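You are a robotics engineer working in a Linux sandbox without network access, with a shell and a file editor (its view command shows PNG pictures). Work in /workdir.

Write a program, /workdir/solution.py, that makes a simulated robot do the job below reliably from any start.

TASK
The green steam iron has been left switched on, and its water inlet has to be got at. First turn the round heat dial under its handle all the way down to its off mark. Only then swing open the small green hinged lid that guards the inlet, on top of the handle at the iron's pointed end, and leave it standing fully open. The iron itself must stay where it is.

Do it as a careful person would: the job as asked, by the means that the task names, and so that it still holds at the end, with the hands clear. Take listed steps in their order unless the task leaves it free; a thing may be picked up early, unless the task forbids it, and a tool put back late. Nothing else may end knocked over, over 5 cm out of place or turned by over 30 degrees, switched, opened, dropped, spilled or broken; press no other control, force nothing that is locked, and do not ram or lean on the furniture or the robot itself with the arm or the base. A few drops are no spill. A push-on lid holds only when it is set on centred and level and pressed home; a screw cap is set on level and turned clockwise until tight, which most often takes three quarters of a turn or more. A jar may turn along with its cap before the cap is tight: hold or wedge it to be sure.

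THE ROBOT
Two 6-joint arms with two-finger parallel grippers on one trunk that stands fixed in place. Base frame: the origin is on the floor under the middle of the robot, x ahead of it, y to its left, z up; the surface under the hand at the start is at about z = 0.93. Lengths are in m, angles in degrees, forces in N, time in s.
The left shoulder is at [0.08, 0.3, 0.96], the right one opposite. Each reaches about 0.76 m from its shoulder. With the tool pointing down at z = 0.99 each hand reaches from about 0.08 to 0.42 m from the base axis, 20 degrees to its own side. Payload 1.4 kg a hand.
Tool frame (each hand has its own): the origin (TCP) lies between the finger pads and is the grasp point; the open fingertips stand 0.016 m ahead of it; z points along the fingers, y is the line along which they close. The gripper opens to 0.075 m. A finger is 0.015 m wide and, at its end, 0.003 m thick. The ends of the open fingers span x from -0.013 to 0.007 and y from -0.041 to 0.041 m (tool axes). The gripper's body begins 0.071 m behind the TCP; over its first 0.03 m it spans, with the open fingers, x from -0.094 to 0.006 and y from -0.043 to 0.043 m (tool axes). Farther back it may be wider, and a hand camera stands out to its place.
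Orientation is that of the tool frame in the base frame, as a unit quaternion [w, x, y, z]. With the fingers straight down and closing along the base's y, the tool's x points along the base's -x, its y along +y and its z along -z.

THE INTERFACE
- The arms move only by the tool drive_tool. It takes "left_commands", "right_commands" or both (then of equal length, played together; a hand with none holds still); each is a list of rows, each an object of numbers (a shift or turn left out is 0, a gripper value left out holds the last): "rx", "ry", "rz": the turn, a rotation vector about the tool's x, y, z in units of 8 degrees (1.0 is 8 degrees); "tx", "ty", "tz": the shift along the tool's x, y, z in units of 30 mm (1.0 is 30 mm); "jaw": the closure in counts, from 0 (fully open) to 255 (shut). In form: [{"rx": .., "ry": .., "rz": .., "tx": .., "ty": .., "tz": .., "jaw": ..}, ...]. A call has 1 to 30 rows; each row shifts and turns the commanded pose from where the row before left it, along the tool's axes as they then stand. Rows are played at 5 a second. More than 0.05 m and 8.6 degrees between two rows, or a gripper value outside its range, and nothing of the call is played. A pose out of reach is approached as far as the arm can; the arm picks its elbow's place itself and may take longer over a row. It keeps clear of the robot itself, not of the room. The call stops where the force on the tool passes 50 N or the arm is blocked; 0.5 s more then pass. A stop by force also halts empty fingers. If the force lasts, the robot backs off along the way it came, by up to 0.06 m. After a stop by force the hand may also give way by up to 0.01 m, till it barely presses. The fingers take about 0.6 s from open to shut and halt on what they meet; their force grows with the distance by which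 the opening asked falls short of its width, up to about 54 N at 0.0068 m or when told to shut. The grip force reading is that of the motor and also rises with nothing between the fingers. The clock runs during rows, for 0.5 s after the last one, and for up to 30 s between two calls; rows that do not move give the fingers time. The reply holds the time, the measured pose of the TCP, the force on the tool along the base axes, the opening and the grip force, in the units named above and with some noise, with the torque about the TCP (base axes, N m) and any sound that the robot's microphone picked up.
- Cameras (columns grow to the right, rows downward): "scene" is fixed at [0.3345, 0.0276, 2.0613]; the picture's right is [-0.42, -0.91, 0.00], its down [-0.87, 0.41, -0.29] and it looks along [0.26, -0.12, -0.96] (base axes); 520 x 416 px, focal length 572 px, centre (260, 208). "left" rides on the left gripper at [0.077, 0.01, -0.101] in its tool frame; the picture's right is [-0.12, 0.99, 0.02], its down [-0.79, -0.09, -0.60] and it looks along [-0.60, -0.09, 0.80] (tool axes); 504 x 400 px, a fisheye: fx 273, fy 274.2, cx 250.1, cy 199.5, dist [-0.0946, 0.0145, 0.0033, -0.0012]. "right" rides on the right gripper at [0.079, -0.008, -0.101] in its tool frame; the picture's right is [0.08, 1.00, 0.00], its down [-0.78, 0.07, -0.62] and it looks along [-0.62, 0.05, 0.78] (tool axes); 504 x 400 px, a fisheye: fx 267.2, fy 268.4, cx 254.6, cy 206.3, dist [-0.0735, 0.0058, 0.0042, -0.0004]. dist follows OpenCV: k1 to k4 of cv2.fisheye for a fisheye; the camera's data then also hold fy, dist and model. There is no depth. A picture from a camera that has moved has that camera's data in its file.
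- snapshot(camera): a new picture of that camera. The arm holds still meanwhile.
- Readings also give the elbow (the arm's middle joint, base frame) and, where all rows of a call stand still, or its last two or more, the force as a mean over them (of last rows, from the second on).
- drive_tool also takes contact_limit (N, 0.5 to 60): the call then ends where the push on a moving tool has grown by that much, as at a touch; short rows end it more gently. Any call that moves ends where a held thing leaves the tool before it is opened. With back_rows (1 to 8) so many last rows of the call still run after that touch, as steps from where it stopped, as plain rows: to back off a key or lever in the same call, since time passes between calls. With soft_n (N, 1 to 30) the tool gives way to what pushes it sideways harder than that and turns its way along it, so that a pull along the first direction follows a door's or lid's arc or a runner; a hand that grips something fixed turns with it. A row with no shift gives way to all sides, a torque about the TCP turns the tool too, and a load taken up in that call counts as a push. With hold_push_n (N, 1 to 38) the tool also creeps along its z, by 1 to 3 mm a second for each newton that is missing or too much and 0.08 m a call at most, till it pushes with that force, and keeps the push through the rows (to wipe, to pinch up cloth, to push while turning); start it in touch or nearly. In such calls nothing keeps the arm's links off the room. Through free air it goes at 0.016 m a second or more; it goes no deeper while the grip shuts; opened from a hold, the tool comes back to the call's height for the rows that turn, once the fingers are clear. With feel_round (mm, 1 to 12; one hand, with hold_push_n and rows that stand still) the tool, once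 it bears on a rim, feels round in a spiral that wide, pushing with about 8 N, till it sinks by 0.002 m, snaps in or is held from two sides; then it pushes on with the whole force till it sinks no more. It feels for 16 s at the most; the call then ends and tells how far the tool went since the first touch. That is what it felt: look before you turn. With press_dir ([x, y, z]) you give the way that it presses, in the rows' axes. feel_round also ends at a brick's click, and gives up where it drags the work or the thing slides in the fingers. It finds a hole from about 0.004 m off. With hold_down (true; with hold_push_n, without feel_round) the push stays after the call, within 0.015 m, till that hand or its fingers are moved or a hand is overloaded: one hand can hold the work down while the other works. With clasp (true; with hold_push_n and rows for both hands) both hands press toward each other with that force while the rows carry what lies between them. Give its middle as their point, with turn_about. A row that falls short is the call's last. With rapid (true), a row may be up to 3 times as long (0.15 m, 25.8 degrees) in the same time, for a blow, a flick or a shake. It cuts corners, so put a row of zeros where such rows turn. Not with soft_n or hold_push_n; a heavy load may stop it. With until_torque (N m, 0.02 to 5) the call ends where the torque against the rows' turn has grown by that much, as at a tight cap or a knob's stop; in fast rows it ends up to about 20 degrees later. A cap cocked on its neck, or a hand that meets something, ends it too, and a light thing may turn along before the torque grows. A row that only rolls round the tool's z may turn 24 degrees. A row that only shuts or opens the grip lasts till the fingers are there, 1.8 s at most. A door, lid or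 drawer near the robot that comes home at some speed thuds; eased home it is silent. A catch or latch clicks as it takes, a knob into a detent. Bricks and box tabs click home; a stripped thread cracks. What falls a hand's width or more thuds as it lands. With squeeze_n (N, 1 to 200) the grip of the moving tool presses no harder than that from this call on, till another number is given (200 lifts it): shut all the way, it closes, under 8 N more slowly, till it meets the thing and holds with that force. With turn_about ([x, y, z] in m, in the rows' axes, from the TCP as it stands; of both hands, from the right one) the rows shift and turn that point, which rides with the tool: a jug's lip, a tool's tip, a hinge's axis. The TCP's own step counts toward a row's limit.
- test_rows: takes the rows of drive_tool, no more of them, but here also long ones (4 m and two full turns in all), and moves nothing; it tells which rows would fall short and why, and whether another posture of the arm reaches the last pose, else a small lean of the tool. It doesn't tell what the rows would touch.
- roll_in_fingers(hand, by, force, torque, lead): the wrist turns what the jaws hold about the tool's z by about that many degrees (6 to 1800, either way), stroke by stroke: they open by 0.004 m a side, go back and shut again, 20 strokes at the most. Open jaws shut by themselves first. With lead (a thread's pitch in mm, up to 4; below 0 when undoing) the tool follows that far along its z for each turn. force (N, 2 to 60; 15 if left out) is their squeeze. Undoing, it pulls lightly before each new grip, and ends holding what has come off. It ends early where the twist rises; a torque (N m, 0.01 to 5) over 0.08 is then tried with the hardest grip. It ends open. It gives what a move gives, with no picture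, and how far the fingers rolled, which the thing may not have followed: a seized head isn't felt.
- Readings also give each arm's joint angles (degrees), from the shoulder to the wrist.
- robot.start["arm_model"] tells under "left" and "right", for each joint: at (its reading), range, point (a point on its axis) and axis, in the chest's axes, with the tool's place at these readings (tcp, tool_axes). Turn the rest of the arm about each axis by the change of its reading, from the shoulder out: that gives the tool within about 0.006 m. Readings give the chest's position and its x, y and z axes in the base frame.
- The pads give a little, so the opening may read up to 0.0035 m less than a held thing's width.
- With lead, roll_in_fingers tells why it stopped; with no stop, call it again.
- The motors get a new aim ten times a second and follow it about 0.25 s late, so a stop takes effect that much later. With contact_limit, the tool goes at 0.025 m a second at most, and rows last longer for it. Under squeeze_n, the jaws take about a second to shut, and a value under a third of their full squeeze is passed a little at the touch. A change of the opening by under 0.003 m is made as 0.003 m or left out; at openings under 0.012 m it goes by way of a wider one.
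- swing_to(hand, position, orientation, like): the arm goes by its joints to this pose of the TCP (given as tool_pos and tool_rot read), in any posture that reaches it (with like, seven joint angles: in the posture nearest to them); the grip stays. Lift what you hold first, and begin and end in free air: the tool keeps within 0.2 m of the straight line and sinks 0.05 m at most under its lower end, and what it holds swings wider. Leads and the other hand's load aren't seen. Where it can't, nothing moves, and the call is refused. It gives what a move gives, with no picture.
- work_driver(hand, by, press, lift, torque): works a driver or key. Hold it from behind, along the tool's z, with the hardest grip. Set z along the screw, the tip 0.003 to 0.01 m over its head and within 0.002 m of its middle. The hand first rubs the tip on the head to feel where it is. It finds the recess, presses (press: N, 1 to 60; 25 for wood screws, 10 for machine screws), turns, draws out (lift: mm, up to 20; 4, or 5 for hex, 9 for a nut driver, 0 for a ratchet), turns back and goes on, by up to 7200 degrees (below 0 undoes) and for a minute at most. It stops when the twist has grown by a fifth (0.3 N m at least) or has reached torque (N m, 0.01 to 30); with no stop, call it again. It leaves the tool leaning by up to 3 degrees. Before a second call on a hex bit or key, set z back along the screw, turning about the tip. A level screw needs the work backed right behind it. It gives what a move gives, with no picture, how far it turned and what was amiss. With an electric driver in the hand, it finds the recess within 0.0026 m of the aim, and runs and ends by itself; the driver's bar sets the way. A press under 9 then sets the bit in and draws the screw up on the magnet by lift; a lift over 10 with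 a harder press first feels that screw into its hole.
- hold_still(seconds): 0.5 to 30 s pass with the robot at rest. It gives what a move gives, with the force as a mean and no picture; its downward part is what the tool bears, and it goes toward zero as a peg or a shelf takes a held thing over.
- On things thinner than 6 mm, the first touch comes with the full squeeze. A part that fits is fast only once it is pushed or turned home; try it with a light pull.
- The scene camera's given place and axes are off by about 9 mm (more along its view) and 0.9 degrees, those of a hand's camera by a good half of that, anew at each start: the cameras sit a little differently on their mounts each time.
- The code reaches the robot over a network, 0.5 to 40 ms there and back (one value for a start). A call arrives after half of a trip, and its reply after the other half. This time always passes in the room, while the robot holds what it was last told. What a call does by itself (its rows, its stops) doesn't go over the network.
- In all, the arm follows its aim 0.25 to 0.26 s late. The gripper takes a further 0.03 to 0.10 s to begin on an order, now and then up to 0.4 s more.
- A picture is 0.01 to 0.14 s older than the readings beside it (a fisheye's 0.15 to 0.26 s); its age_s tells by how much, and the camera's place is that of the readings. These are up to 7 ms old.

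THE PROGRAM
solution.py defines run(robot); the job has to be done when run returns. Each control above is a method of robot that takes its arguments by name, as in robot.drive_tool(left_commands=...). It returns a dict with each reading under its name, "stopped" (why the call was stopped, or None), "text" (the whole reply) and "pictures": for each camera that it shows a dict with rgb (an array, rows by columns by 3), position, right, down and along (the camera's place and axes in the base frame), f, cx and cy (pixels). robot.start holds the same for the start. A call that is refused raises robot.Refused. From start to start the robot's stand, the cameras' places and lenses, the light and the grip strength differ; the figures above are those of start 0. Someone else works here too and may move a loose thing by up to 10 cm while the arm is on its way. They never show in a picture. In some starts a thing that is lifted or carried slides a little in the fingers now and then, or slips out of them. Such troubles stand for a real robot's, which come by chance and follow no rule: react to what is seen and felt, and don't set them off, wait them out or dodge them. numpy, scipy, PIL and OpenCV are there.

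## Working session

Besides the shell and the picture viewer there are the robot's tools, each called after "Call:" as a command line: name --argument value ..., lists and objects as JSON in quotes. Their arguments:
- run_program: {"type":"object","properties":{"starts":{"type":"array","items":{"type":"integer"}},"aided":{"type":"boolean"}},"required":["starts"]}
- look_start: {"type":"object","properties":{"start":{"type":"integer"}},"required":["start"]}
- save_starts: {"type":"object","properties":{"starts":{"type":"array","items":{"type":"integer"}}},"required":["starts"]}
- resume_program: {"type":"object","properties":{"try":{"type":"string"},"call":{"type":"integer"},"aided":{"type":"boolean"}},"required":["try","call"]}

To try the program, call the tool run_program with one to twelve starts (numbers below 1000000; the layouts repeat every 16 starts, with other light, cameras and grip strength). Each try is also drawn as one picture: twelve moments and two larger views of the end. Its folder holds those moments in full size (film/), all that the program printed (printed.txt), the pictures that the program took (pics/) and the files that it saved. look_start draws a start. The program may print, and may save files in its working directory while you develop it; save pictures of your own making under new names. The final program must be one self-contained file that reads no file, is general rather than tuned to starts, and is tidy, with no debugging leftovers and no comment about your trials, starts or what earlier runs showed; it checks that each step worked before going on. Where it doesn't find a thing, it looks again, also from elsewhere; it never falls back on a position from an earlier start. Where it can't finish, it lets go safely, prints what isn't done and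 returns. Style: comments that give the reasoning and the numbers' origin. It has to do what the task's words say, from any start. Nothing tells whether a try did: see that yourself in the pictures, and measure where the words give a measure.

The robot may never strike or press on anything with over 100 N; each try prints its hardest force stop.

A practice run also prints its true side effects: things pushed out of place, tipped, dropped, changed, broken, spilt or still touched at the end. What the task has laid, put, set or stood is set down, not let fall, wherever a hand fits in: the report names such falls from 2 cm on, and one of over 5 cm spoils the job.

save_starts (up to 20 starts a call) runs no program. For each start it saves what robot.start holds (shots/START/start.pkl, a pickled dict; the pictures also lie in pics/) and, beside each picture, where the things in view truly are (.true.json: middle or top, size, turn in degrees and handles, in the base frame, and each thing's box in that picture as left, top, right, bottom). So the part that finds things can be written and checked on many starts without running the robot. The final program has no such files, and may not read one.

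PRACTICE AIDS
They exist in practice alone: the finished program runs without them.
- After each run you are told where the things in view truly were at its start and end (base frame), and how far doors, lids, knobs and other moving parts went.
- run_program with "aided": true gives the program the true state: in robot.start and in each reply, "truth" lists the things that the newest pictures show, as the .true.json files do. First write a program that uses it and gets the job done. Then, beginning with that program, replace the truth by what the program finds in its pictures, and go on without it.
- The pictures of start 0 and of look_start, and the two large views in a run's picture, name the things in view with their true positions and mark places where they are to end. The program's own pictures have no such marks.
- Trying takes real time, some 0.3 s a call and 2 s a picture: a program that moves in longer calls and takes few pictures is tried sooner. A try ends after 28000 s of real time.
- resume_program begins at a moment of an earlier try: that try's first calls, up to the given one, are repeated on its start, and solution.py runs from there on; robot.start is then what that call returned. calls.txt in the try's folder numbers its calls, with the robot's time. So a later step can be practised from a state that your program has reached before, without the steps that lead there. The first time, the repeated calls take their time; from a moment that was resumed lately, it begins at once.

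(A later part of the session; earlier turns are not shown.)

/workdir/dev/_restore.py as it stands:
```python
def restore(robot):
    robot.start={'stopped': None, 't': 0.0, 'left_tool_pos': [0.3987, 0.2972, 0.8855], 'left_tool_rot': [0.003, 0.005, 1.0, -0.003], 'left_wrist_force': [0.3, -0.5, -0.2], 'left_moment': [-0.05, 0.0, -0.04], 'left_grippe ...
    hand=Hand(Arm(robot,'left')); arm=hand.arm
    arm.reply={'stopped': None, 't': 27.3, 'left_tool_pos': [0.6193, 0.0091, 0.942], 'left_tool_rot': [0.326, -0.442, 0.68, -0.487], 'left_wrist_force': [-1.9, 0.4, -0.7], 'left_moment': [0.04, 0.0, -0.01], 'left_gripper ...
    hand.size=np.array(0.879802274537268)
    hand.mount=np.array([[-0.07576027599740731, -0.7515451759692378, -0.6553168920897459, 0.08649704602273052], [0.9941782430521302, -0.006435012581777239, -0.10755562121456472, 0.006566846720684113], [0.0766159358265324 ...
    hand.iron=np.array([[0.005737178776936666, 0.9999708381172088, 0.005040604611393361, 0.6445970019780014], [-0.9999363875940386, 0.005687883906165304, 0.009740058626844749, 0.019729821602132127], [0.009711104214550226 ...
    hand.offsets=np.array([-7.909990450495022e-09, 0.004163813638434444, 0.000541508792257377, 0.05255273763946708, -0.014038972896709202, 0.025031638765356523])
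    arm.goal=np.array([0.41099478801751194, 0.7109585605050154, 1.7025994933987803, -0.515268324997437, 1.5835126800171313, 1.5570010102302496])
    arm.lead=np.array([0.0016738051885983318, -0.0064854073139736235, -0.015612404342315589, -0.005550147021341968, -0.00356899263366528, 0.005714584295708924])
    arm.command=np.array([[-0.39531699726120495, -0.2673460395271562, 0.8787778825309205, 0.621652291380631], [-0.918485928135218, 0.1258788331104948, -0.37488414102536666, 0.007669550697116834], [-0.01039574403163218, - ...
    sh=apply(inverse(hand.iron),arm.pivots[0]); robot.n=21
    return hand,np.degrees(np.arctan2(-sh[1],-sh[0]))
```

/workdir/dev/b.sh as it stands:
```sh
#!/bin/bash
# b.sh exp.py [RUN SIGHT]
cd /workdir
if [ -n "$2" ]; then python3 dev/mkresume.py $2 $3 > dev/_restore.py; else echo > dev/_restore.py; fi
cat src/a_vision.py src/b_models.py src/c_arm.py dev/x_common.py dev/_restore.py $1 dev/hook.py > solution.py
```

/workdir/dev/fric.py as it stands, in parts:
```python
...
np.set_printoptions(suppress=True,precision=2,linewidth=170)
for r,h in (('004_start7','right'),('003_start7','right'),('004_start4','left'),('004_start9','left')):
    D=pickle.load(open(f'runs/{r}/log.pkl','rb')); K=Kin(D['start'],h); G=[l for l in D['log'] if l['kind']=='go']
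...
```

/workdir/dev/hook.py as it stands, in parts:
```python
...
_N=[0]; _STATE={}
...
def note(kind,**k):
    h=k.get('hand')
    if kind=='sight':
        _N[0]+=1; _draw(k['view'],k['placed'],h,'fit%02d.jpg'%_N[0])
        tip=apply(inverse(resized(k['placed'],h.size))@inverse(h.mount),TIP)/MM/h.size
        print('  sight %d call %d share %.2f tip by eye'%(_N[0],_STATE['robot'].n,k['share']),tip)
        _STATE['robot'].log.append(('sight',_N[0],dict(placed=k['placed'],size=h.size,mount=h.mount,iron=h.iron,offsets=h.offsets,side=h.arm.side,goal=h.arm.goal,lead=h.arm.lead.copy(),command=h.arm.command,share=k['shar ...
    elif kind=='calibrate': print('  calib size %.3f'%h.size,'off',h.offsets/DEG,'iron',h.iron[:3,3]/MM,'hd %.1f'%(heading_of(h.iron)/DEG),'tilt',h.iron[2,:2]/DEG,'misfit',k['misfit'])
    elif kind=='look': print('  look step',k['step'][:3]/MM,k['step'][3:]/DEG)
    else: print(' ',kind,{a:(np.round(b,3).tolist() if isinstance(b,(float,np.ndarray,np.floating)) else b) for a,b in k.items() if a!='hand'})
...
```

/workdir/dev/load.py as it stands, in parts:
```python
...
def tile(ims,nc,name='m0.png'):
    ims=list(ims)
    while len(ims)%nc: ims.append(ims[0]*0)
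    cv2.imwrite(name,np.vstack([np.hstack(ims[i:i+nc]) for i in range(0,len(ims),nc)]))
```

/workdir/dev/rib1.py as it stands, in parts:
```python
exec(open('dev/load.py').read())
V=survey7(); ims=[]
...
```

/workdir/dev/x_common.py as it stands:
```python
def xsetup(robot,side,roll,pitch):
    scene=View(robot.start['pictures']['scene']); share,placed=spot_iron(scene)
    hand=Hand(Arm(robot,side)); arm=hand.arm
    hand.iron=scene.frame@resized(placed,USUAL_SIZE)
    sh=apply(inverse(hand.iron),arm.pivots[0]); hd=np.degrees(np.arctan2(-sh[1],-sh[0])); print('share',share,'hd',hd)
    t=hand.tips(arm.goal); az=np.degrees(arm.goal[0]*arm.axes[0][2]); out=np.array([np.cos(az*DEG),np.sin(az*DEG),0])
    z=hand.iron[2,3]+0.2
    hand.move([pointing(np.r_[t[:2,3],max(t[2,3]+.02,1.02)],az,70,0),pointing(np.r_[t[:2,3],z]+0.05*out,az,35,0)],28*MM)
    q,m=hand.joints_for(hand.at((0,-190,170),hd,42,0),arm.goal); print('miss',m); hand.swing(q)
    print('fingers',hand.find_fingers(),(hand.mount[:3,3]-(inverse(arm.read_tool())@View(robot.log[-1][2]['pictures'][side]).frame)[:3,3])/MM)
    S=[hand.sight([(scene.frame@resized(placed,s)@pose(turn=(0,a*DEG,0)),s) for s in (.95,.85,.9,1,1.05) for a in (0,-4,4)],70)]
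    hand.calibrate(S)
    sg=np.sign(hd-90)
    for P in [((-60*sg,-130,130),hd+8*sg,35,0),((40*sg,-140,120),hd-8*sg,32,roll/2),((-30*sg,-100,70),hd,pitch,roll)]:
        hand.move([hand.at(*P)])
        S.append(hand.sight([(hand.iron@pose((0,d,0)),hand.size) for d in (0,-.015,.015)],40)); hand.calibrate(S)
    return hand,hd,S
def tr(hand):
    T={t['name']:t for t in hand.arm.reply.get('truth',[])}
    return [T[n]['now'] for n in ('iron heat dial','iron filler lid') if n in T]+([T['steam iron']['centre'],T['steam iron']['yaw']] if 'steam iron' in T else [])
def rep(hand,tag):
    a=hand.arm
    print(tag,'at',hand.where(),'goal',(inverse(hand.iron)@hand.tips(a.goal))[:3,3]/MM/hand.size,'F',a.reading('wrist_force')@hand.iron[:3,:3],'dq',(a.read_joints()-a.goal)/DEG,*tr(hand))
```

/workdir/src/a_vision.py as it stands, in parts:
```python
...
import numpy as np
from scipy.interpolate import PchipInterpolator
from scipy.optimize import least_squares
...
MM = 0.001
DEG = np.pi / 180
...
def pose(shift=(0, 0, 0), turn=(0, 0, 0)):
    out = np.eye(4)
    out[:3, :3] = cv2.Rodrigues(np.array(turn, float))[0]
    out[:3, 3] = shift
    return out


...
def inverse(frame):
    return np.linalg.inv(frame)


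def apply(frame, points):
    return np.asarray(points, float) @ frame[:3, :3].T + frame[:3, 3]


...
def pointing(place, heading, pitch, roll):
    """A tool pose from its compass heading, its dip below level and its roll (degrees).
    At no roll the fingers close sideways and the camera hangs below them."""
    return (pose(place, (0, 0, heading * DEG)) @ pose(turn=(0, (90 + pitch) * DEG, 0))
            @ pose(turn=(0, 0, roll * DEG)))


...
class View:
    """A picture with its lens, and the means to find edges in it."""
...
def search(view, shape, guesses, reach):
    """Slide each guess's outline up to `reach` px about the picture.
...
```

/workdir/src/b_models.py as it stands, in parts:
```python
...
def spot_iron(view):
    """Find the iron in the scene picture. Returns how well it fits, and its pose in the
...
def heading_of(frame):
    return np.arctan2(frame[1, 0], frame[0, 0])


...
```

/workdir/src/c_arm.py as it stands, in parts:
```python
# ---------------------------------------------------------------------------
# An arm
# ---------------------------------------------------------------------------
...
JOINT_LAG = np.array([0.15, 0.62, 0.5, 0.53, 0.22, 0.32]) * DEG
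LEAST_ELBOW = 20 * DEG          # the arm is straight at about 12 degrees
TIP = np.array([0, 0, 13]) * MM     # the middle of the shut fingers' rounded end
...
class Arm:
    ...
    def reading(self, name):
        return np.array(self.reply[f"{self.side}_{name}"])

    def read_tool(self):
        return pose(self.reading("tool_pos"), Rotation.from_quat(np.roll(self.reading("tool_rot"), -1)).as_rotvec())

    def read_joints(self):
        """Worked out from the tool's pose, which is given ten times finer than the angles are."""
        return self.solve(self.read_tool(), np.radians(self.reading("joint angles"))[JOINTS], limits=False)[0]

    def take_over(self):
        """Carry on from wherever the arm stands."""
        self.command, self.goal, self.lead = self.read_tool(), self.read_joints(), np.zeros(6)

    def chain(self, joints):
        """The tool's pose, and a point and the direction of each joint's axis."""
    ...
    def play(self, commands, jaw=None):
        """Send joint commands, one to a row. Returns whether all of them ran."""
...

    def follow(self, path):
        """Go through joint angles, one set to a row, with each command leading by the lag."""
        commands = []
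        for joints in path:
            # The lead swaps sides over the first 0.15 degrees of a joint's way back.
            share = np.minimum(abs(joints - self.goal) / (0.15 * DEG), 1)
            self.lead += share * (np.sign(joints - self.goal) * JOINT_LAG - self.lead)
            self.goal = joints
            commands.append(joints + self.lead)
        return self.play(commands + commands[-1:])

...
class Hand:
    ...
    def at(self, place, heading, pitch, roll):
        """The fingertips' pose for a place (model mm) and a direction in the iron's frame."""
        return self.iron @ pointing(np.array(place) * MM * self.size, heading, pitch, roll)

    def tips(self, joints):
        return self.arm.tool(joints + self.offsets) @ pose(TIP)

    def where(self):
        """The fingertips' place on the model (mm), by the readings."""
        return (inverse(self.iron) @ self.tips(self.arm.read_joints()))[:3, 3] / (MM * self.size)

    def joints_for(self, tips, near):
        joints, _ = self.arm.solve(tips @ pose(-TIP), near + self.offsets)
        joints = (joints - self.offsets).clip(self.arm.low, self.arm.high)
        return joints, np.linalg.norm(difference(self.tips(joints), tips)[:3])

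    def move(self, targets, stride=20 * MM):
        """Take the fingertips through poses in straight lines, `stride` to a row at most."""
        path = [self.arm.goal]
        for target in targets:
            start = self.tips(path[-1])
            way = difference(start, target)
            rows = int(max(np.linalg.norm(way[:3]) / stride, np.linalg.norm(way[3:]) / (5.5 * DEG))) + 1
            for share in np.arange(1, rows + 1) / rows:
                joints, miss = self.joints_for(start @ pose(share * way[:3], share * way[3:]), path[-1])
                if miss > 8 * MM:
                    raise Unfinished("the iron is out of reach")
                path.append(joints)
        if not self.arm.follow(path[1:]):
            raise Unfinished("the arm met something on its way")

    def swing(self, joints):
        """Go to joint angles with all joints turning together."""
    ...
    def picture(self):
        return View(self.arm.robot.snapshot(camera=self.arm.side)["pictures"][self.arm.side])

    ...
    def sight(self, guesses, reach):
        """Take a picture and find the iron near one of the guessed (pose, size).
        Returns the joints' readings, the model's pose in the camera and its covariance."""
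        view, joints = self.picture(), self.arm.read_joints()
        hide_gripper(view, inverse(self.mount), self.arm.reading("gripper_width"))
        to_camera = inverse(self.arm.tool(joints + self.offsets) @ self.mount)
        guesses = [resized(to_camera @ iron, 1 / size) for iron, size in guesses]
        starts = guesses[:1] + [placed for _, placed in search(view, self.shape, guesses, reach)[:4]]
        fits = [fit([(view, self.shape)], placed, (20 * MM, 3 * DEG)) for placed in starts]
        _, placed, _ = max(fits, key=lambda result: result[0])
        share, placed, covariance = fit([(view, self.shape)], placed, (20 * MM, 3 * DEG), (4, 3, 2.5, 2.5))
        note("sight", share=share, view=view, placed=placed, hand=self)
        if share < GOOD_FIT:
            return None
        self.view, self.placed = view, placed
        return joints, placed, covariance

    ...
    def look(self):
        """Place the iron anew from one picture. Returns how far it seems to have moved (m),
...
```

View /workdir/m0.png

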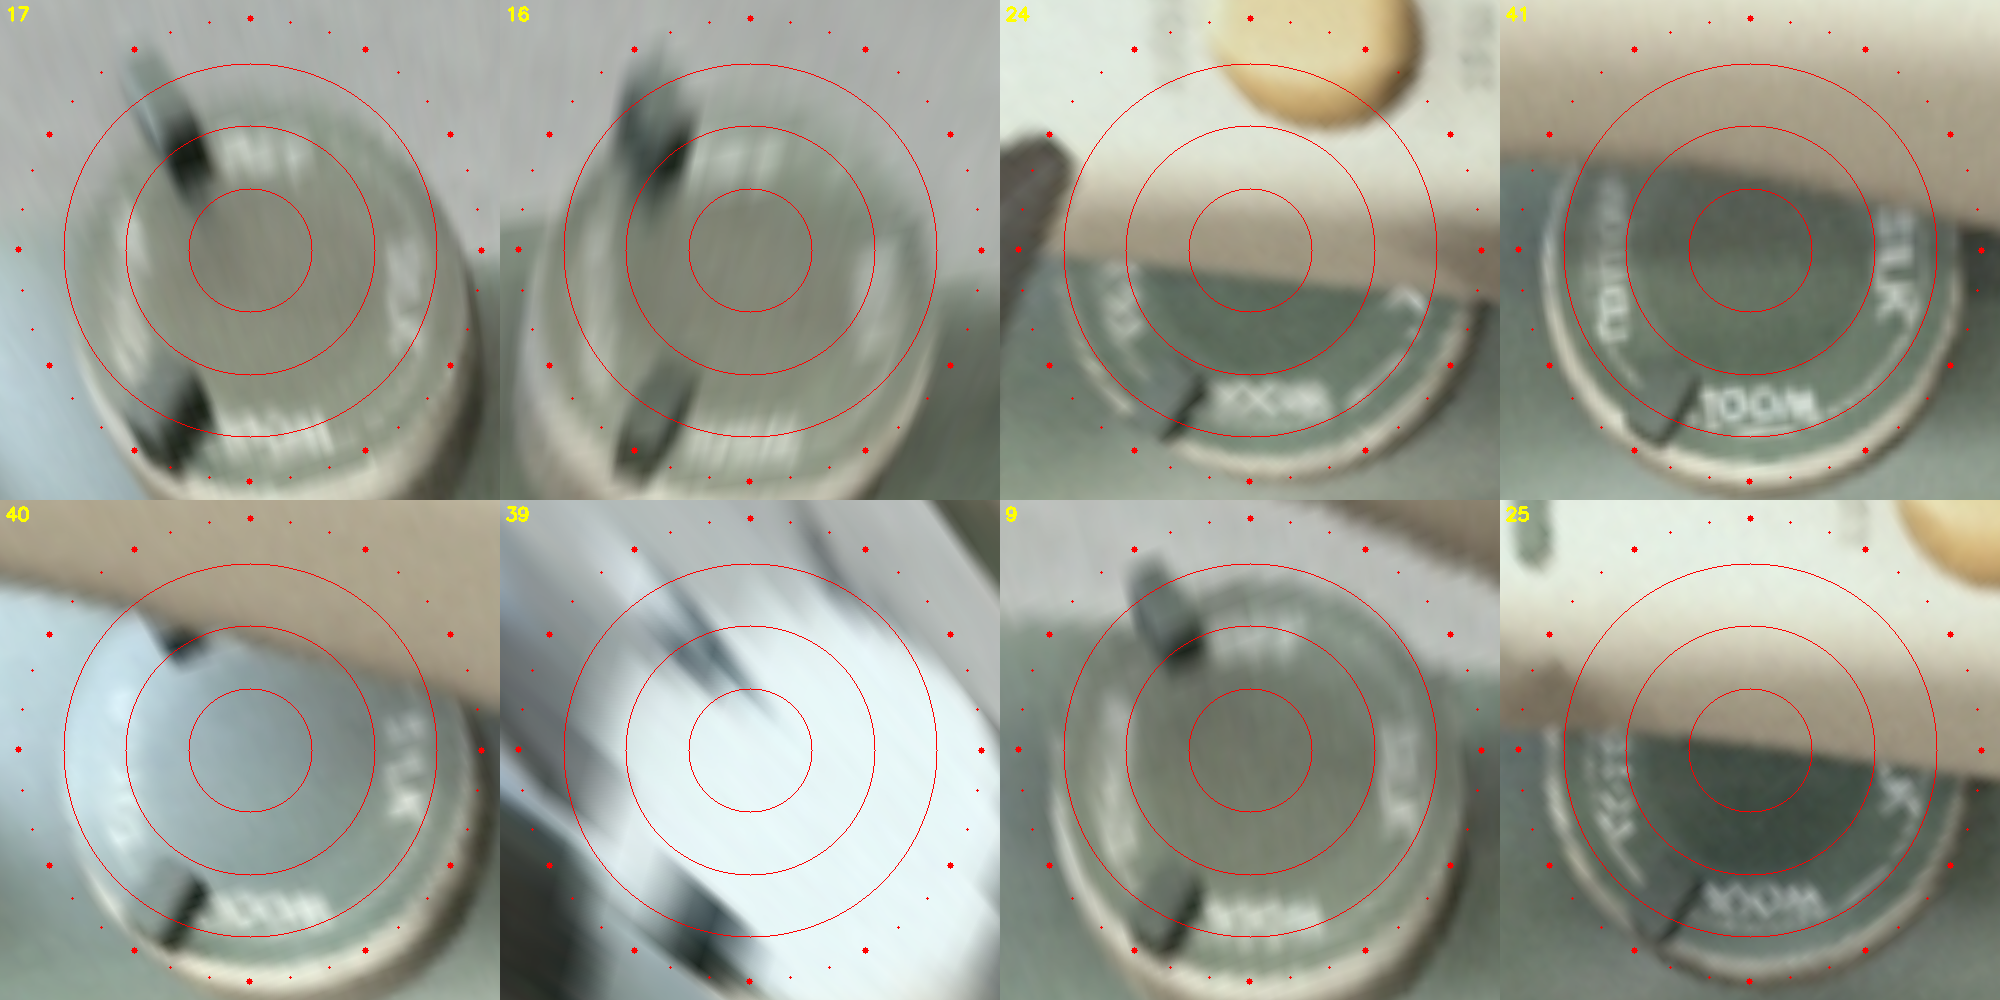

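```bash
cd /workdir && python3 - <<'E'
exec(open('dev/load.py').read())
for s in range(16):
    T={}
    for f in glob.glob('shots/%d/pics/*.true.json'%s):
        for t in json.load(open(f)): T[t['name']]=t
    I=pose(T['iron heat dial']['pivot'],(0,0,T['steam iron']['yaw']*DEG)); j=T.get('measuring jug')
    print(s,np.array(T['iron heat dial']['pivot']),T['steam iron']['yaw'],T['steam iron']['size'],*([] if not j else [np.round(apply(inverse(I),j['centre'])/MM),j['size'],np.round(apply(inverse(I),j.get('handles',[[0,0,0]])[0])/MM)]))
ims=[]
for r in ('004_start4','004_start9'):
    fs=[f for f in sorted(glob.glob('runs/%s/pics/*.png'%r)) if not f.split('/')[-1].startswith('000') and 'scene' not in f]
    print(r,len(fs))
    for i in np.linspace(3,len(fs)-1,7).astype(int):
        im=cv2.rotate(cv2.imread(fs[i]),cv2.ROTATE_180); cv2.putText(im,fs[i][-13:],(5,20),0,.6,(0,255,255),2); ims.append(im)
    ims.append(cv2.resize(cv2.imread('shots/%s/pics/000_scene.png'%r[-1]),(504,400)))
tile(ims,4)
E
```

```text
Traceback (most recent call last):
  File "<stdin>", line 5, in <module>
TypeError: string indices must be integers, not 'str'
```

View /workdir/m0.png

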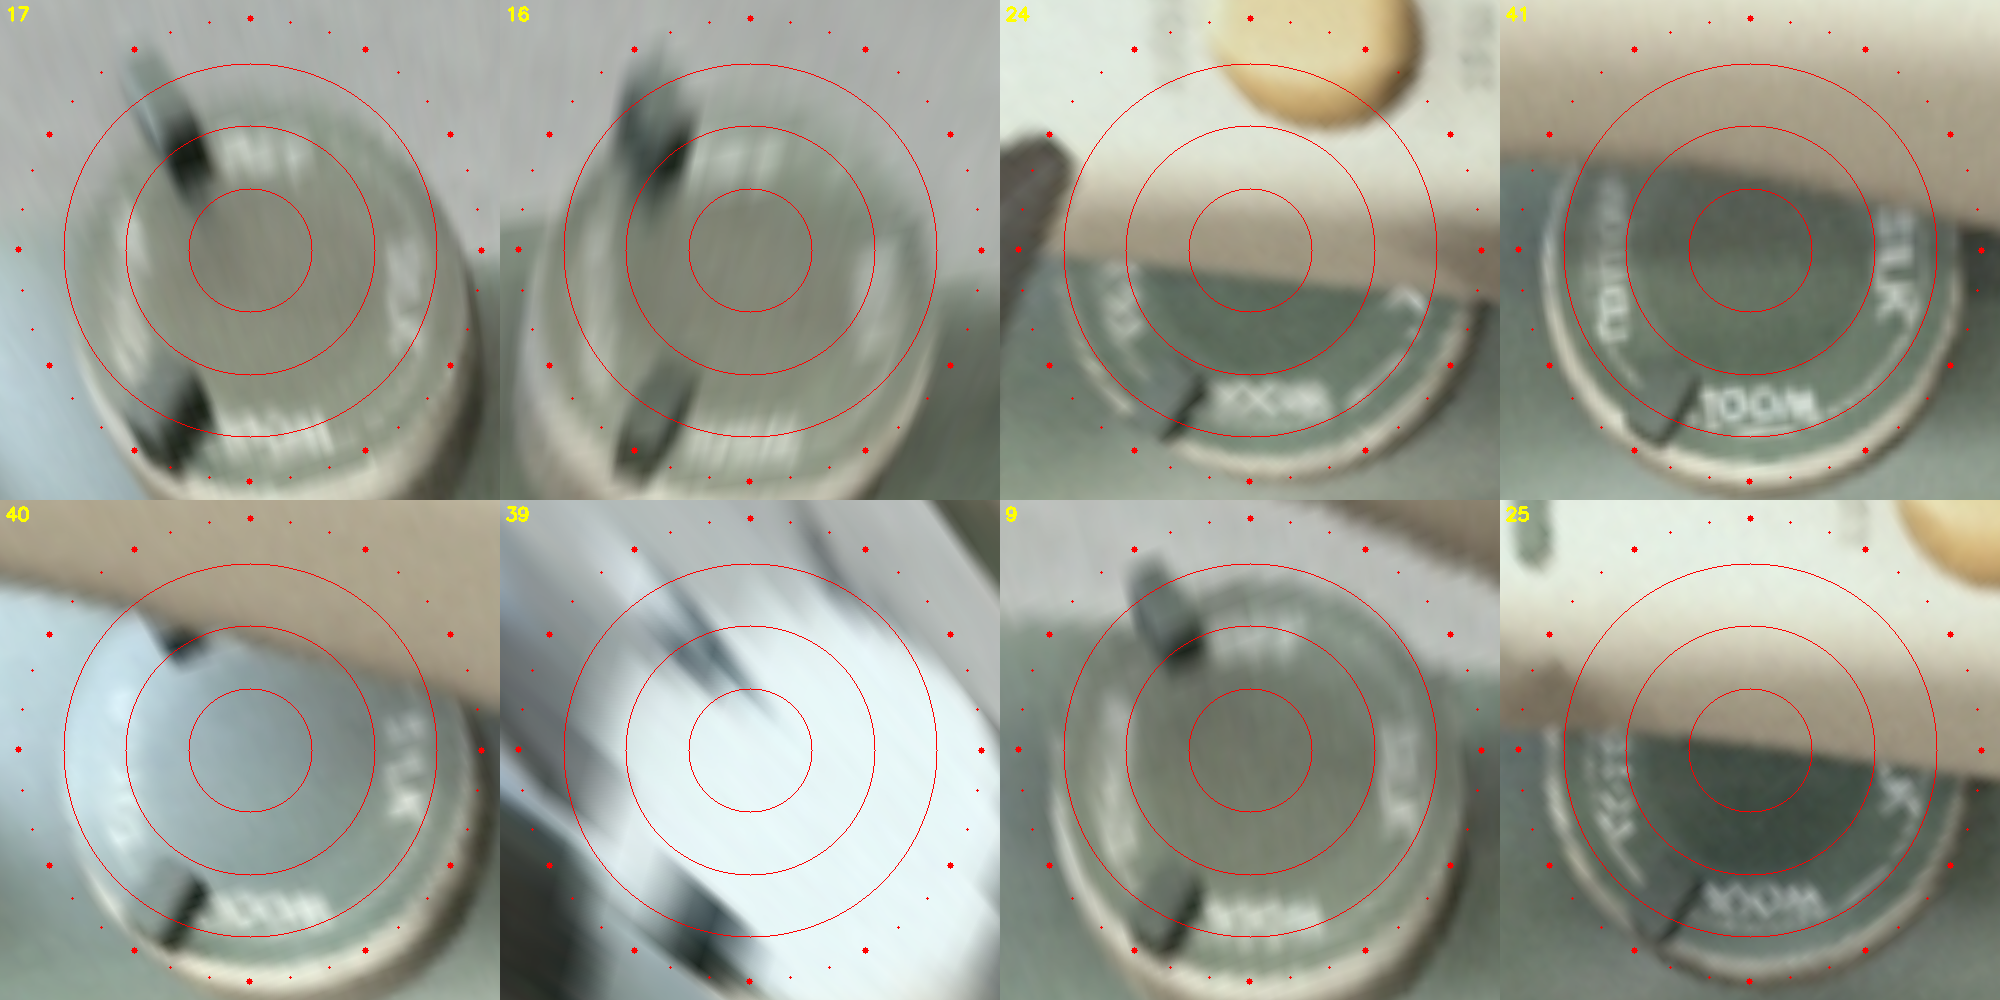

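```bash
cd /workdir && cat >> dev/load.py <<'E'
def truths(s):
    T={}
    for f in glob.glob('/workdir/shots/%d/pics/*.true.json'%s):
        J=json.load(open(f))
        for t in (J if isinstance(J,list) else J['things']): T[t['name']]=t
    return T
E
python3 - <<'E'
exec(open('dev/load.py').read())
for s in range(16):
    T=truths(s)
    I=pose(T['iron heat dial']['pivot'],(0,0,T['steam iron']['yaw']*DEG)); j=T.get('measuring jug')
    print(s,T['iron heat dial']['pivot'],T['steam iron']['yaw'],T['steam iron']['size'],*([] if not j else [np.round(apply(inverse(I),j['centre'])/MM),j.get('size'),np.round(apply(inverse(I),j.get('handles',[[0,0,0]])[0])/MM)]))
ims=[]
for r in ('004_start4','004_start9'):
    fs=[f for f in sorted(glob.glob('runs/%s/pics/*.png'%r)) if not f.split('/')[-1].startswith('000') and 'scene' not in f]
    print(r,len(fs))
    for i in np.linspace(3,len(fs)-1,7).astype(int):
        im=cv2.rotate(cv2.imread(fs[i]),cv2.ROTATE_180); cv2.putText(im,fs[i][-13:],(5,20),0,.6,(0,255,255),2); ims.append(im)
    ims.append(cv2.resize(cv2.imread('shots/%s/pics/000_scene.png'%r[-1]),(504,400)))
tile(ims,4)
E
```

```text
Traceback (most recent call last):
  File "<stdin>", line 4, in <module>
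KeyError: 'steam iron'
```

View /workdir/m0.png

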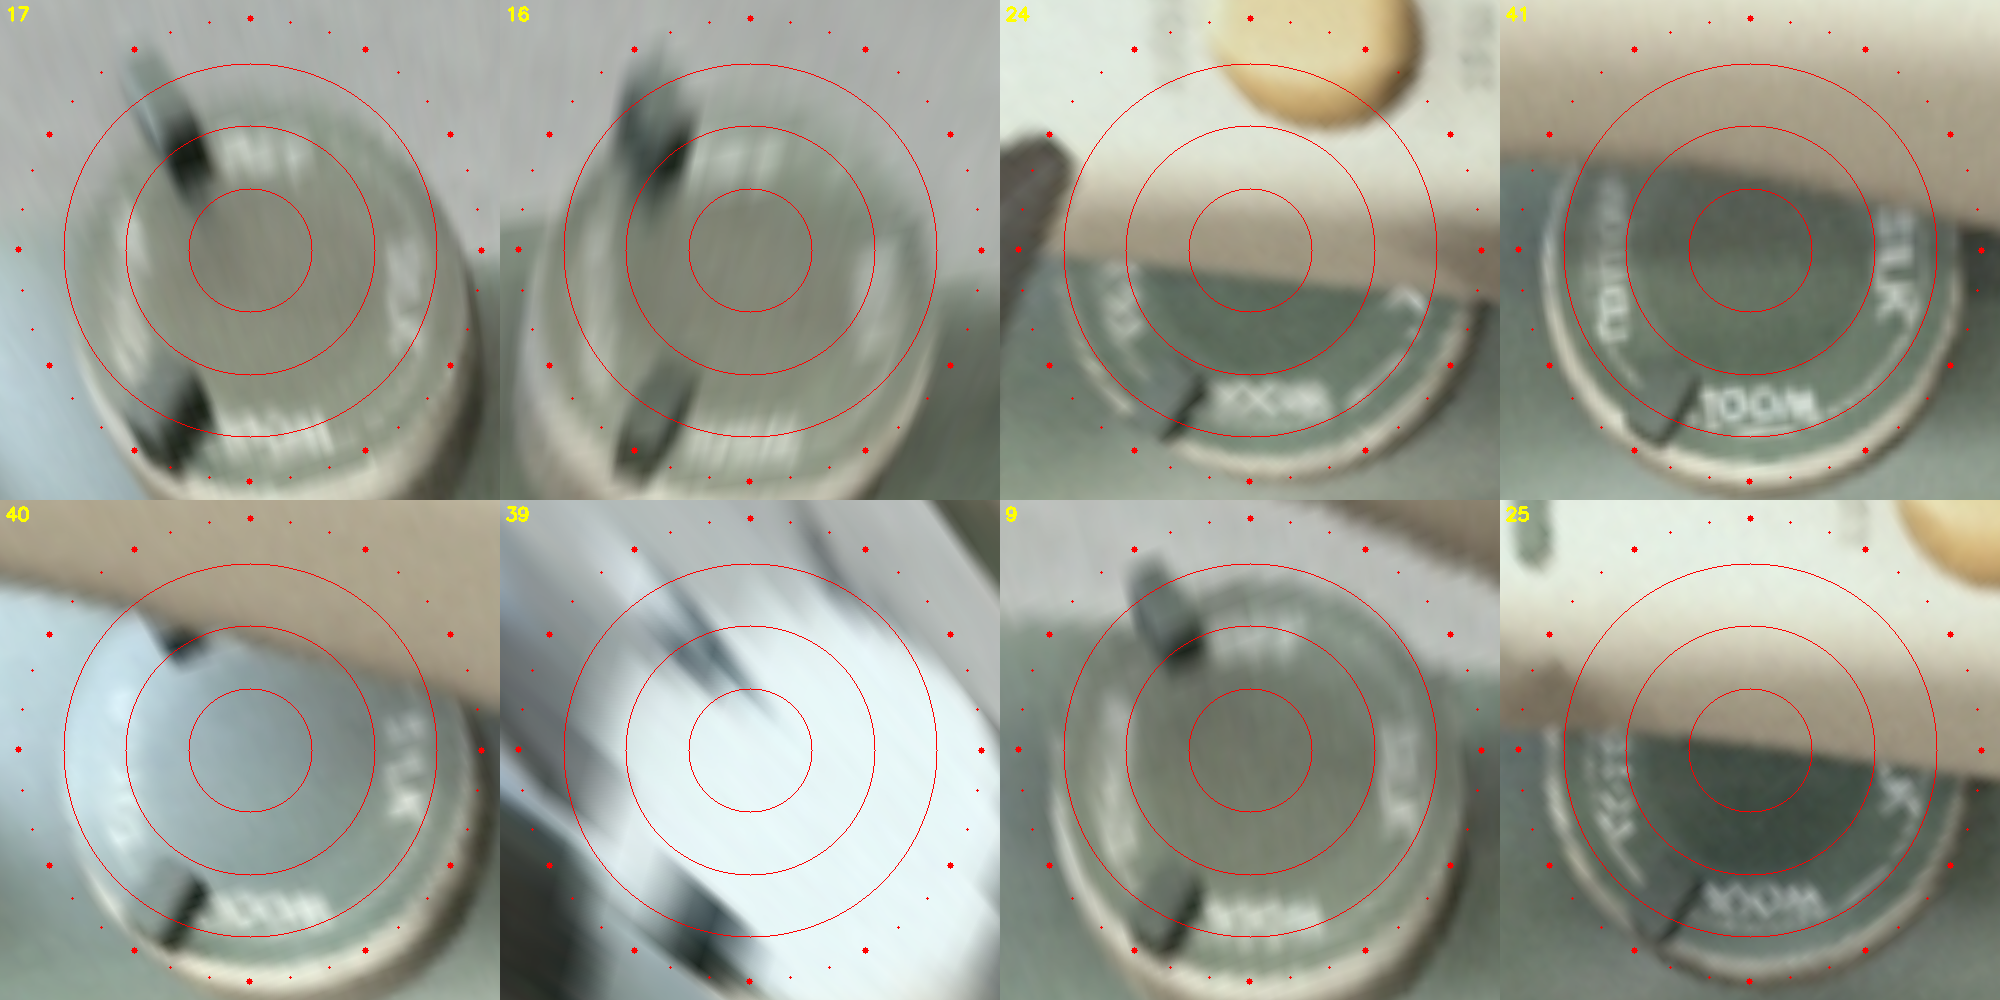

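```bash
cd /workdir && grep -n "def truth" -A10 dev/lib0.py; cat >> dev/load.py <<'E'
def true_iron(T):
    d=np.array(T['iron heat dial']['pivot']); l=np.array(T['iron filler lid']['pivot']); a=T['iron filler lid']['axis']
    return pose(d,(0,0,np.arctan2(a[0],-a[1]))),np.linalg.norm(l-d)/0.1033
E
python3 - <<'E'
exec(open('dev/load.py').read())
print(list(truths(0)))
ims=[]
for r in ('004_start4','004_start9'):
    fs=[f for f in sorted(glob.glob('runs/%s/pics/*.png'%r)) if not f.split('/')[-1].startswith('000') and 'scene' not in f]
    print(r,len(fs))
    for i in np.linspace(3,len(fs)-1,5).astype(int):
        im=cv2.rotate(cv2.imread(fs[i]),cv2.ROTATE_180); cv2.putText(im,fs[i][-13:],(5,20),0,.6,(0,255,255),2); ims.append(im)
    ims.append(cv2.resize(cv2.imread('shots/%s/pics/000_scene.png'%r[-1]),(504,400)))
tile(ims,3)
for s in range(16):
    T=truths(s); I,sc=true_iron(T); j=T.get('measuring jug')
    print(s,T['iron heat dial']['pivot'],round(heading_of(I)/DEG),round(sc,2),*([] if not j else [np.round(apply(inverse(I),j['centre'])/MM),j.get('size'),np.round(apply(inverse(I),j.get('handles',[[0,0,0]])[0])/MM)]))
E
```

```text
75:def truth(start):
76-    T={t['name']:t for t in start['truth']} if isinstance(start['truth'],list) else {t['name']:t for t in start['truth']['things']}
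77-    d=np.array(T['iron heat dial']['pivot']); l=np.array(T['iron filler lid']['pivot'])
78-    a=np.array(T['iron filler lid']['axis']); u=unit(np.cross(UP,a))
79-    if u@(l-d)<0:u=-u
80-    return d,u,np.linalg.norm(l-d)/0.1032,T
81-class Cam:
82-    def __init__(s,pic):
83-        s.p=np.array(pic['position'],float); u,_,vt=np.linalg.svd(np.column_stack([pic['right'],pic['down'],pic['along']])); s.R=u@vt
84-        s.f=np.array([pic['f'],pic.get('fy',pic['f'])]); s.c=np.array([pic['cx'],pic['cy']]); s.k=pic.get('dist') if pic.get('model')=='fisheye' else None
85-        s.rgb=pic.get('rgb')
['iron heat dial', 'iron filler lid', 'measuring jug']
004_start4 11
004_start9 11
0 [0.679, -0.03, 0.994] -96 1.0 [ 405. -197.   13.] [0.184, 0.127, 0.154] [ 461. -132.   21.]
1 [0.682, 0.047, 0.911] -96 0.92
2 [0.715, -0.021, 0.969] -91 0.98 [ 414. -192.   13.] [0.18, 0.124, 0.15] [ 358. -254.   21.]
3 [0.682, -0.014, 0.963] -92 0.97 [ 407. -202.   13.] [0.178, 0.123, 0.149] [ 361. -134.   21.]
4 [0.652, 0.044, 0.878] -88 0.89 [ 418. -172.   12.] [0.164, 0.113, 0.137] [ 345. -150.   18.]
5 [0.7, 0.062, 0.891] -86 0.91 [ 405. -199.   12.] [0.166, 0.115, 0.139] [ 382. -126.   19.]
6 [0.677, -0.049, 0.985] -92 0.98 [ 452. -207.   13.] [0.181, 0.125, 0.151] [ 430. -287.   21.]
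7 [0.201, -0.835, 1.01] -177 1.0
8 [0.697, -0.048, 0.964] -96 0.97
9 [0.722, 0.035, 0.884] -92 0.89 [ 286. -163.   12.] [0.164, 0.114, 0.137] [ 217. -129.   19.]
10 [0.718, -0.054, 0.91] -96 0.91 [ 272. -171.   12.] [0.167, 0.116, 0.14] [ 220. -228.   19.]
11 [0.7, 0.047, 0.994] -89 1.0 [ 387. -187.   14.] [0.184, 0.128, 0.154] [ 314. -143.   21.]
12 [0.66, 0.023, 0.903] -89 0.91
13 [0.701, 0.034, 0.987] -85 0.98 [ 298. -180.   13.] [0.181, 0.126, 0.152] [ 382. -184.   20.]
14 [0.675, 0.033, 0.974] -89 0.98 [ 427. -181.   13.] [0.181, 0.125, 0.151] [ 432. -265.   20.]
15 [0.689, 0.023, 1.005] -87 1.0 [ 363. -196.   14.] [0.184, 0.128, 0.154] [ 365. -111.   21.]
```

View /workdir/m0.png

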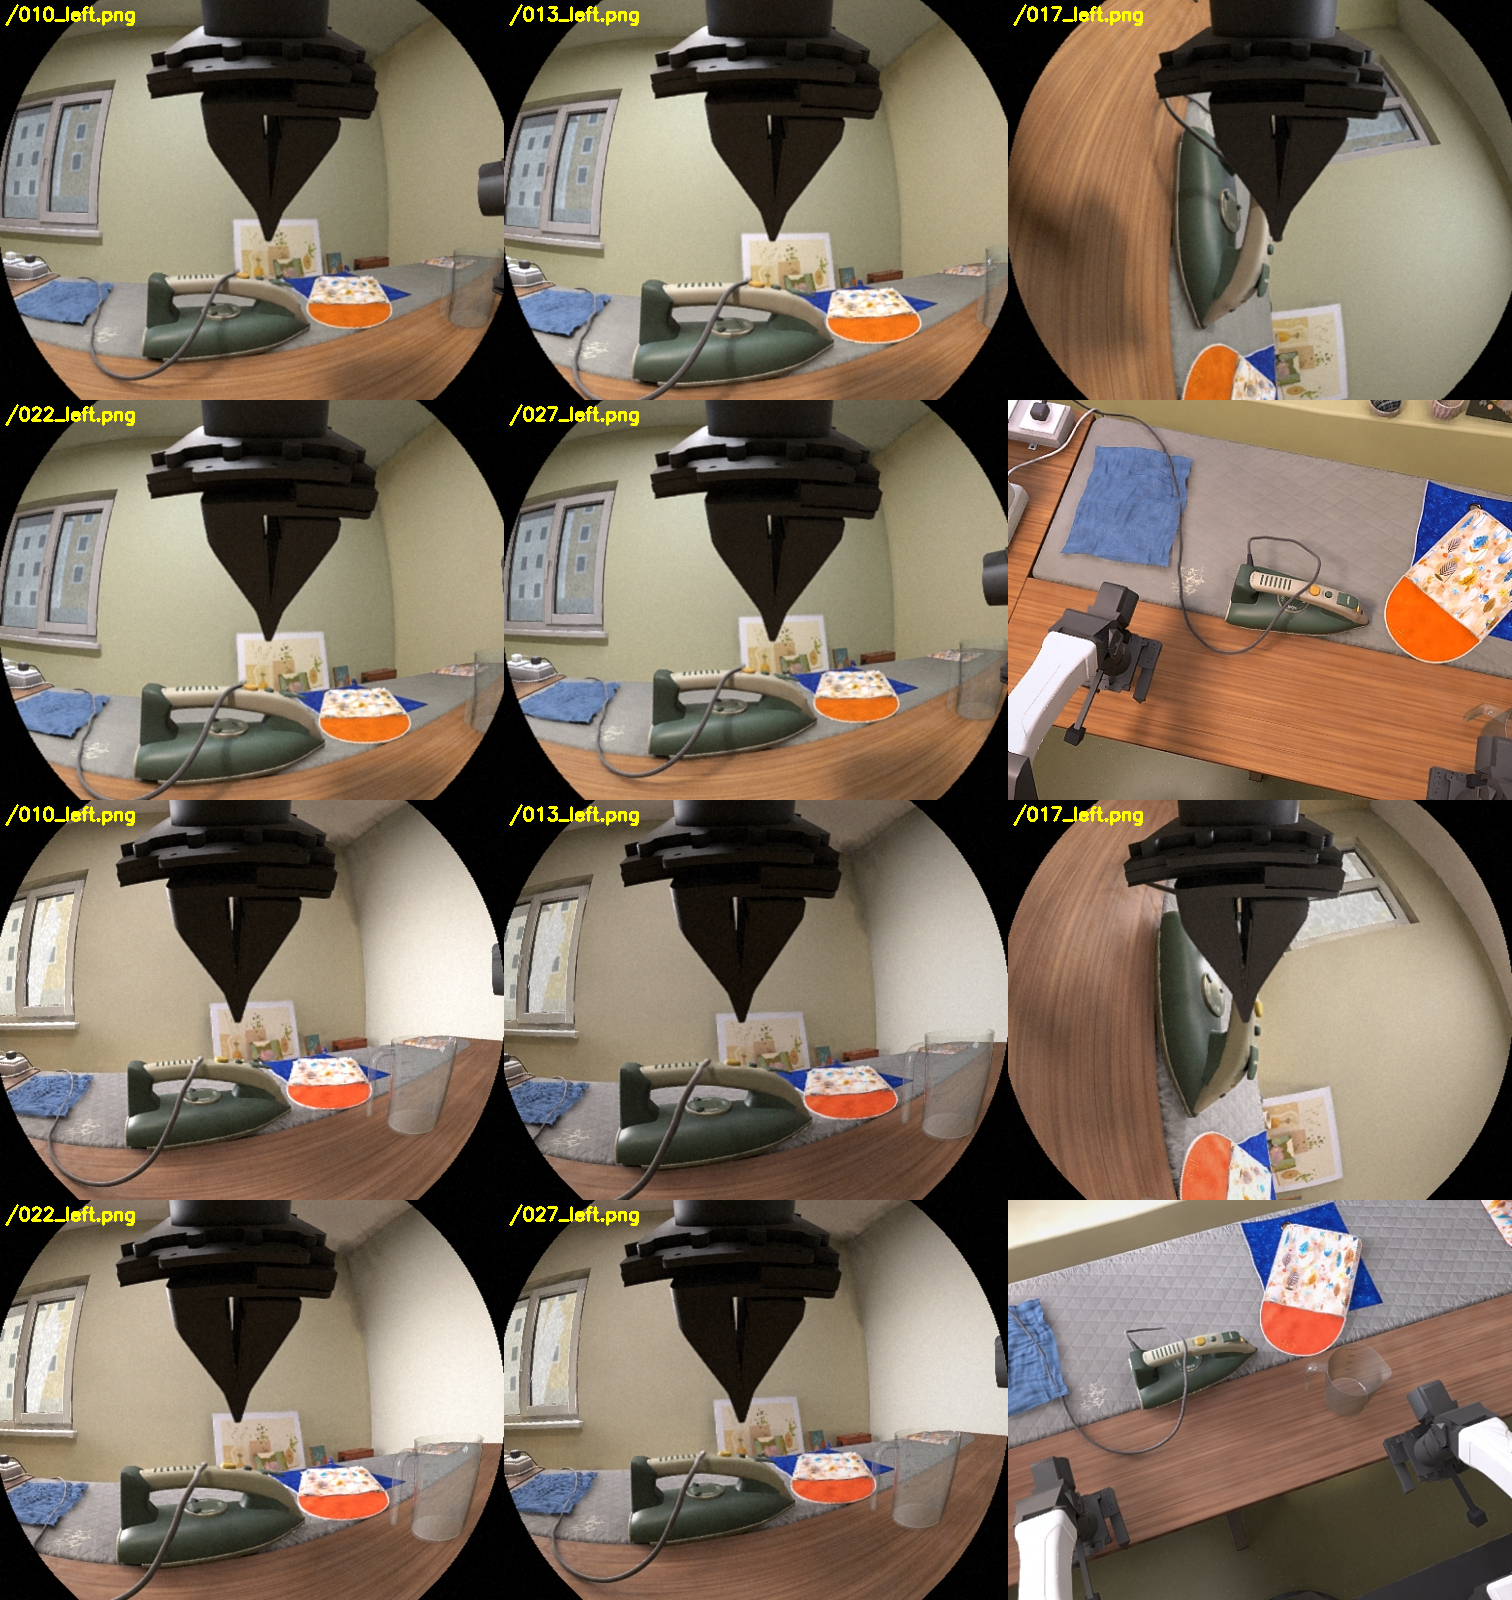

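```bash
cd /workdir && python3 - <<'E'
s=open('src/c_arm.py').read()
s=s.replace('''LEAST_ELBOW =''','''# The joints are springs (N m/rad; commanding a press by these makes the force read true), so
# soft that a newton at the fingertips takes a centimetre of command.
STIFFNESS = np.array([80, 80, 80, 10, 10, 10])
BENDING = 0.06                  # the camera shows this share more give than the motors read
NO_PUSH = np.zeros(3)
LEAST_ELBOW =''')
s=s.replace('''        self.command, self.goal, self.lead = self.read_tool(), self.read_joints(), np.zeros(6)
''','''        self.command, self.goal = self.read_tool(), self.read_joints()
        self.lead, self.push = np.zeros(6), NO_PUSH
''')
a=s.index('    def follow('); b=s.index('# ---------------------------------------------------------------------------\n# Hand and eye')
s=s[:a]+'''    def strain(self, push):
        """How far the commands must lead the joints for the fingertips to push with this force."""
        tool, pivots, axes = self.chain(self.goal)
        return np.cross(axes, apply(tool, TIP) - pivots) @ push / STIFFNESS

    def follow(self, path, push=NO_PUSH):
        """Go through joint angles, one set to a row, while the fingertips' push (N, base axes)
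        changes evenly to the one given. Each command also leads by the joint's lag."""
        rows = max(len(path), int(np.linalg.norm(push - self.push) / 1.2) + 1)
        path = interp1d(np.linspace(0, 1, len(path) + 1), [self.goal, *path], axis=0)(np.linspace(0, 1, rows + 1))
        commands = []
        for joints, self.push in zip(path[1:], np.linspace(self.push, push, rows + 1)[1:]):
            # The lead swaps sides over the first 0.15 degrees of a joint's way back.
            share = np.minimum(abs(joints - self.goal) / (0.15 * DEG), 1)
            self.lead += share * (np.sign(joints - self.goal) * JOINT_LAG - self.lead)
            self.goal = joints
            commands.append(joints + self.lead + (1 + BENDING) * self.strain(self.push))
        return self.play(commands + commands[-1:])

    def set_jaw(self, jaw):
        self.play([self.goal + self.lead] * 5, jaw)


'''+s[b:]
s=s.replace('''    def take_over(self):''','''    def joints(self):
        """The angles as read, less the bending under the present push."""
        return self.read_joints() - BENDING * self.strain(self.push)

    def take_over(self):''')
s=s.replace("self.tips(self.arm.read_joints()))[:3, 3]","self.tips(self.arm.joints()))[:3, 3]")
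s=s.replace("view, joints = self.picture(), self.arm.read_joints()","view, joints = self.picture(), self.arm.joints()")
s=s.replace("def move(self, targets, stride=20 * MM):","def move(self, targets, stride=20 * MM, push=NO_PUSH):")
s=s.replace('''                path.append(joints)
        if not self.arm.follow(path[1:]):''','''                path.append(joints)
        if not self.arm.follow(path[1:], self.iron[:3, :3] @ push):''')
s=s.replace("        starts = guesses[:1] + [placed for _, placed in search(view, self.shape, guesses, reach)[:4]]","        starts = guesses[:1] + [placed for _, placed in search(view, self.shape, guesses, reach)[:4]]")
open('src/c_arm.py','w').write(s)
s=open('src/a_vision.py').read().replace("import PchipInterpolator","import PchipInterpolator, interp1d"); open('src/a_vision.py','w').write(s)
s=open('dev/x_common.py').read()
a=s.index('    t=hand.tips(arm.goal)'); b=s.index('    q,m=hand.joints_for')
s=s[:a]+'''    t=hand.tips(arm.goal); az=np.degrees(arm.goal[0]*arm.axes[0][2]); out=np.array([np.cos(az*DEG),np.sin(az*DEG),0])
    z=hand.iron[2,3]+0.2
    for T in (pointing(t[:3,3]+[0,0,.12],az,70,0),pointing(np.r_[t[:2,3],z]+0.05*out,az,30,0)): hand.swing(hand.joints_for(T,arm.goal)[0])
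'''+s[b:]
open('dev/x_common.py','w').write(s)
E
cat > dev/x3.py <<'E'
def push_round(hand,aim,centre,u,v,radius,start,end,press,step=10,fmax=9,eye=True):
    centre,u,v,press=map(np.array,(centre,u,v,press))
    def P(a): return centre+radius*(u*np.cos(a*DEG)+v*np.sin(a*DEG))
    def polar():
        d=hand.where()-centre; return (np.degrees(np.arctan2(d@v,d@u))-start+90)%360-90+start,np.hypot(d@u,d@v)
    f=0; a,r=polar()
    for i in range(30):
        g=min(a+step,end); n=-u*np.sin((g+aim[3])*DEG)+v*np.cos((g+aim[3])*DEG)
        hand.move([hand.at(P(g),*aim[:3])],2*MM,press+f*n)
        a1,r1=polar()
        if eye: hand.look()
        a,r=polar()
        print('f %.1f goal %.0f read %.0f %.1f eye %.0f %.1f'%(f,g,a1,r1,a,r),hand.where(),'F',hand.arm.reading('wrist_force')@hand.iron[:3,:3],*tr(hand))
        if a>end-3 or f>=fmax or abs(r-radius)>14: break
        f=np.clip(f+np.clip((g-a)*DEG*radius*0.16,-1,0.8),0,fmax)
def run(robot):
    scene=View(robot.start['pictures']['scene']); share,placed=spot_iron(scene)
    side='right' if (scene.frame@placed)[1,3]<0 else 'left'
    roll=90; pitch=22
    hand,hd,S=xsetup(robot,side,roll,pitch); hd=80 if side=='left' else 95
    A=(hd,pitch,roll)
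    def P(a,r,z): return hand.at((r*np.cos(a*DEG),r*np.sin(a*DEG),z),*A)
    hand.move([hand.at((10,-60,25),*A)]); rep(hand,'pre'); hand.look()
    hand.move([P(-80,26,17)],8*MM); rep(hand,'hover'); hand.look()
    hand.move([P(-80,26,6)],3*MM); rep(hand,'touch')
    hand.move([P(-80,26,6.8)],3*MM,(0,0,-6)); rep(hand,'press'); hand.look()
    push_round(hand,(*A,15),(0,0,6.8),(1,0,0),(0,-1,0),26,80,212,(0,0,-6))
    w=hand.where()
    hand.move([hand.at(w+[0,-3,0],*A)],3*MM); rep(hand,'relax')
    hand.move([hand.at(w+[0,-10,10],*A),hand.at((-10,-70,40),*A)],8*MM); rep(hand,'out'); hand.look()
    hand.move([hand.at((30,-70,60),*A)]); hand.look()
    A=(72 if side=='left' else 85,15,roll)
    hand.move([hand.at((130,-60,50),*A)]); rep(hand,'lid0'); hand.look()
    hand.move([hand.at((150,0,35),*A)],8*MM); rep(hand,'lid1'); hand.look()
E
python3 - <<'E'
s=open('/workdir/dev/hook.py').read()
s=s.replace("""        print('  sight %d call %d share %.2f tip by eye'%(_N[0],_STATE['robot'].n,k['share']),tip)""","""        print('  [s%d c%d %.2f]'%(_N[0],_STATE['robot'].n,k['share']),tip,end=' ')""")
s=s.replace("""print('  look step',k['step'][:3]/MM,k['step'][3:]/DEG)""","""print('step',k['step'][:3]/MM,'%.1f'%(k['step'][5]/DEG))""")
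s=s.replace("share=k['share'])))","share=k['share'],push=h.arm.push,joints=h.arm.read_joints(),truth=h.arm.reply.get('truth'))))")
open('/workdir/dev/hook.py','w').write(s)
E
dev/b.sh dev/x3.py
```

```text
(no output)
```

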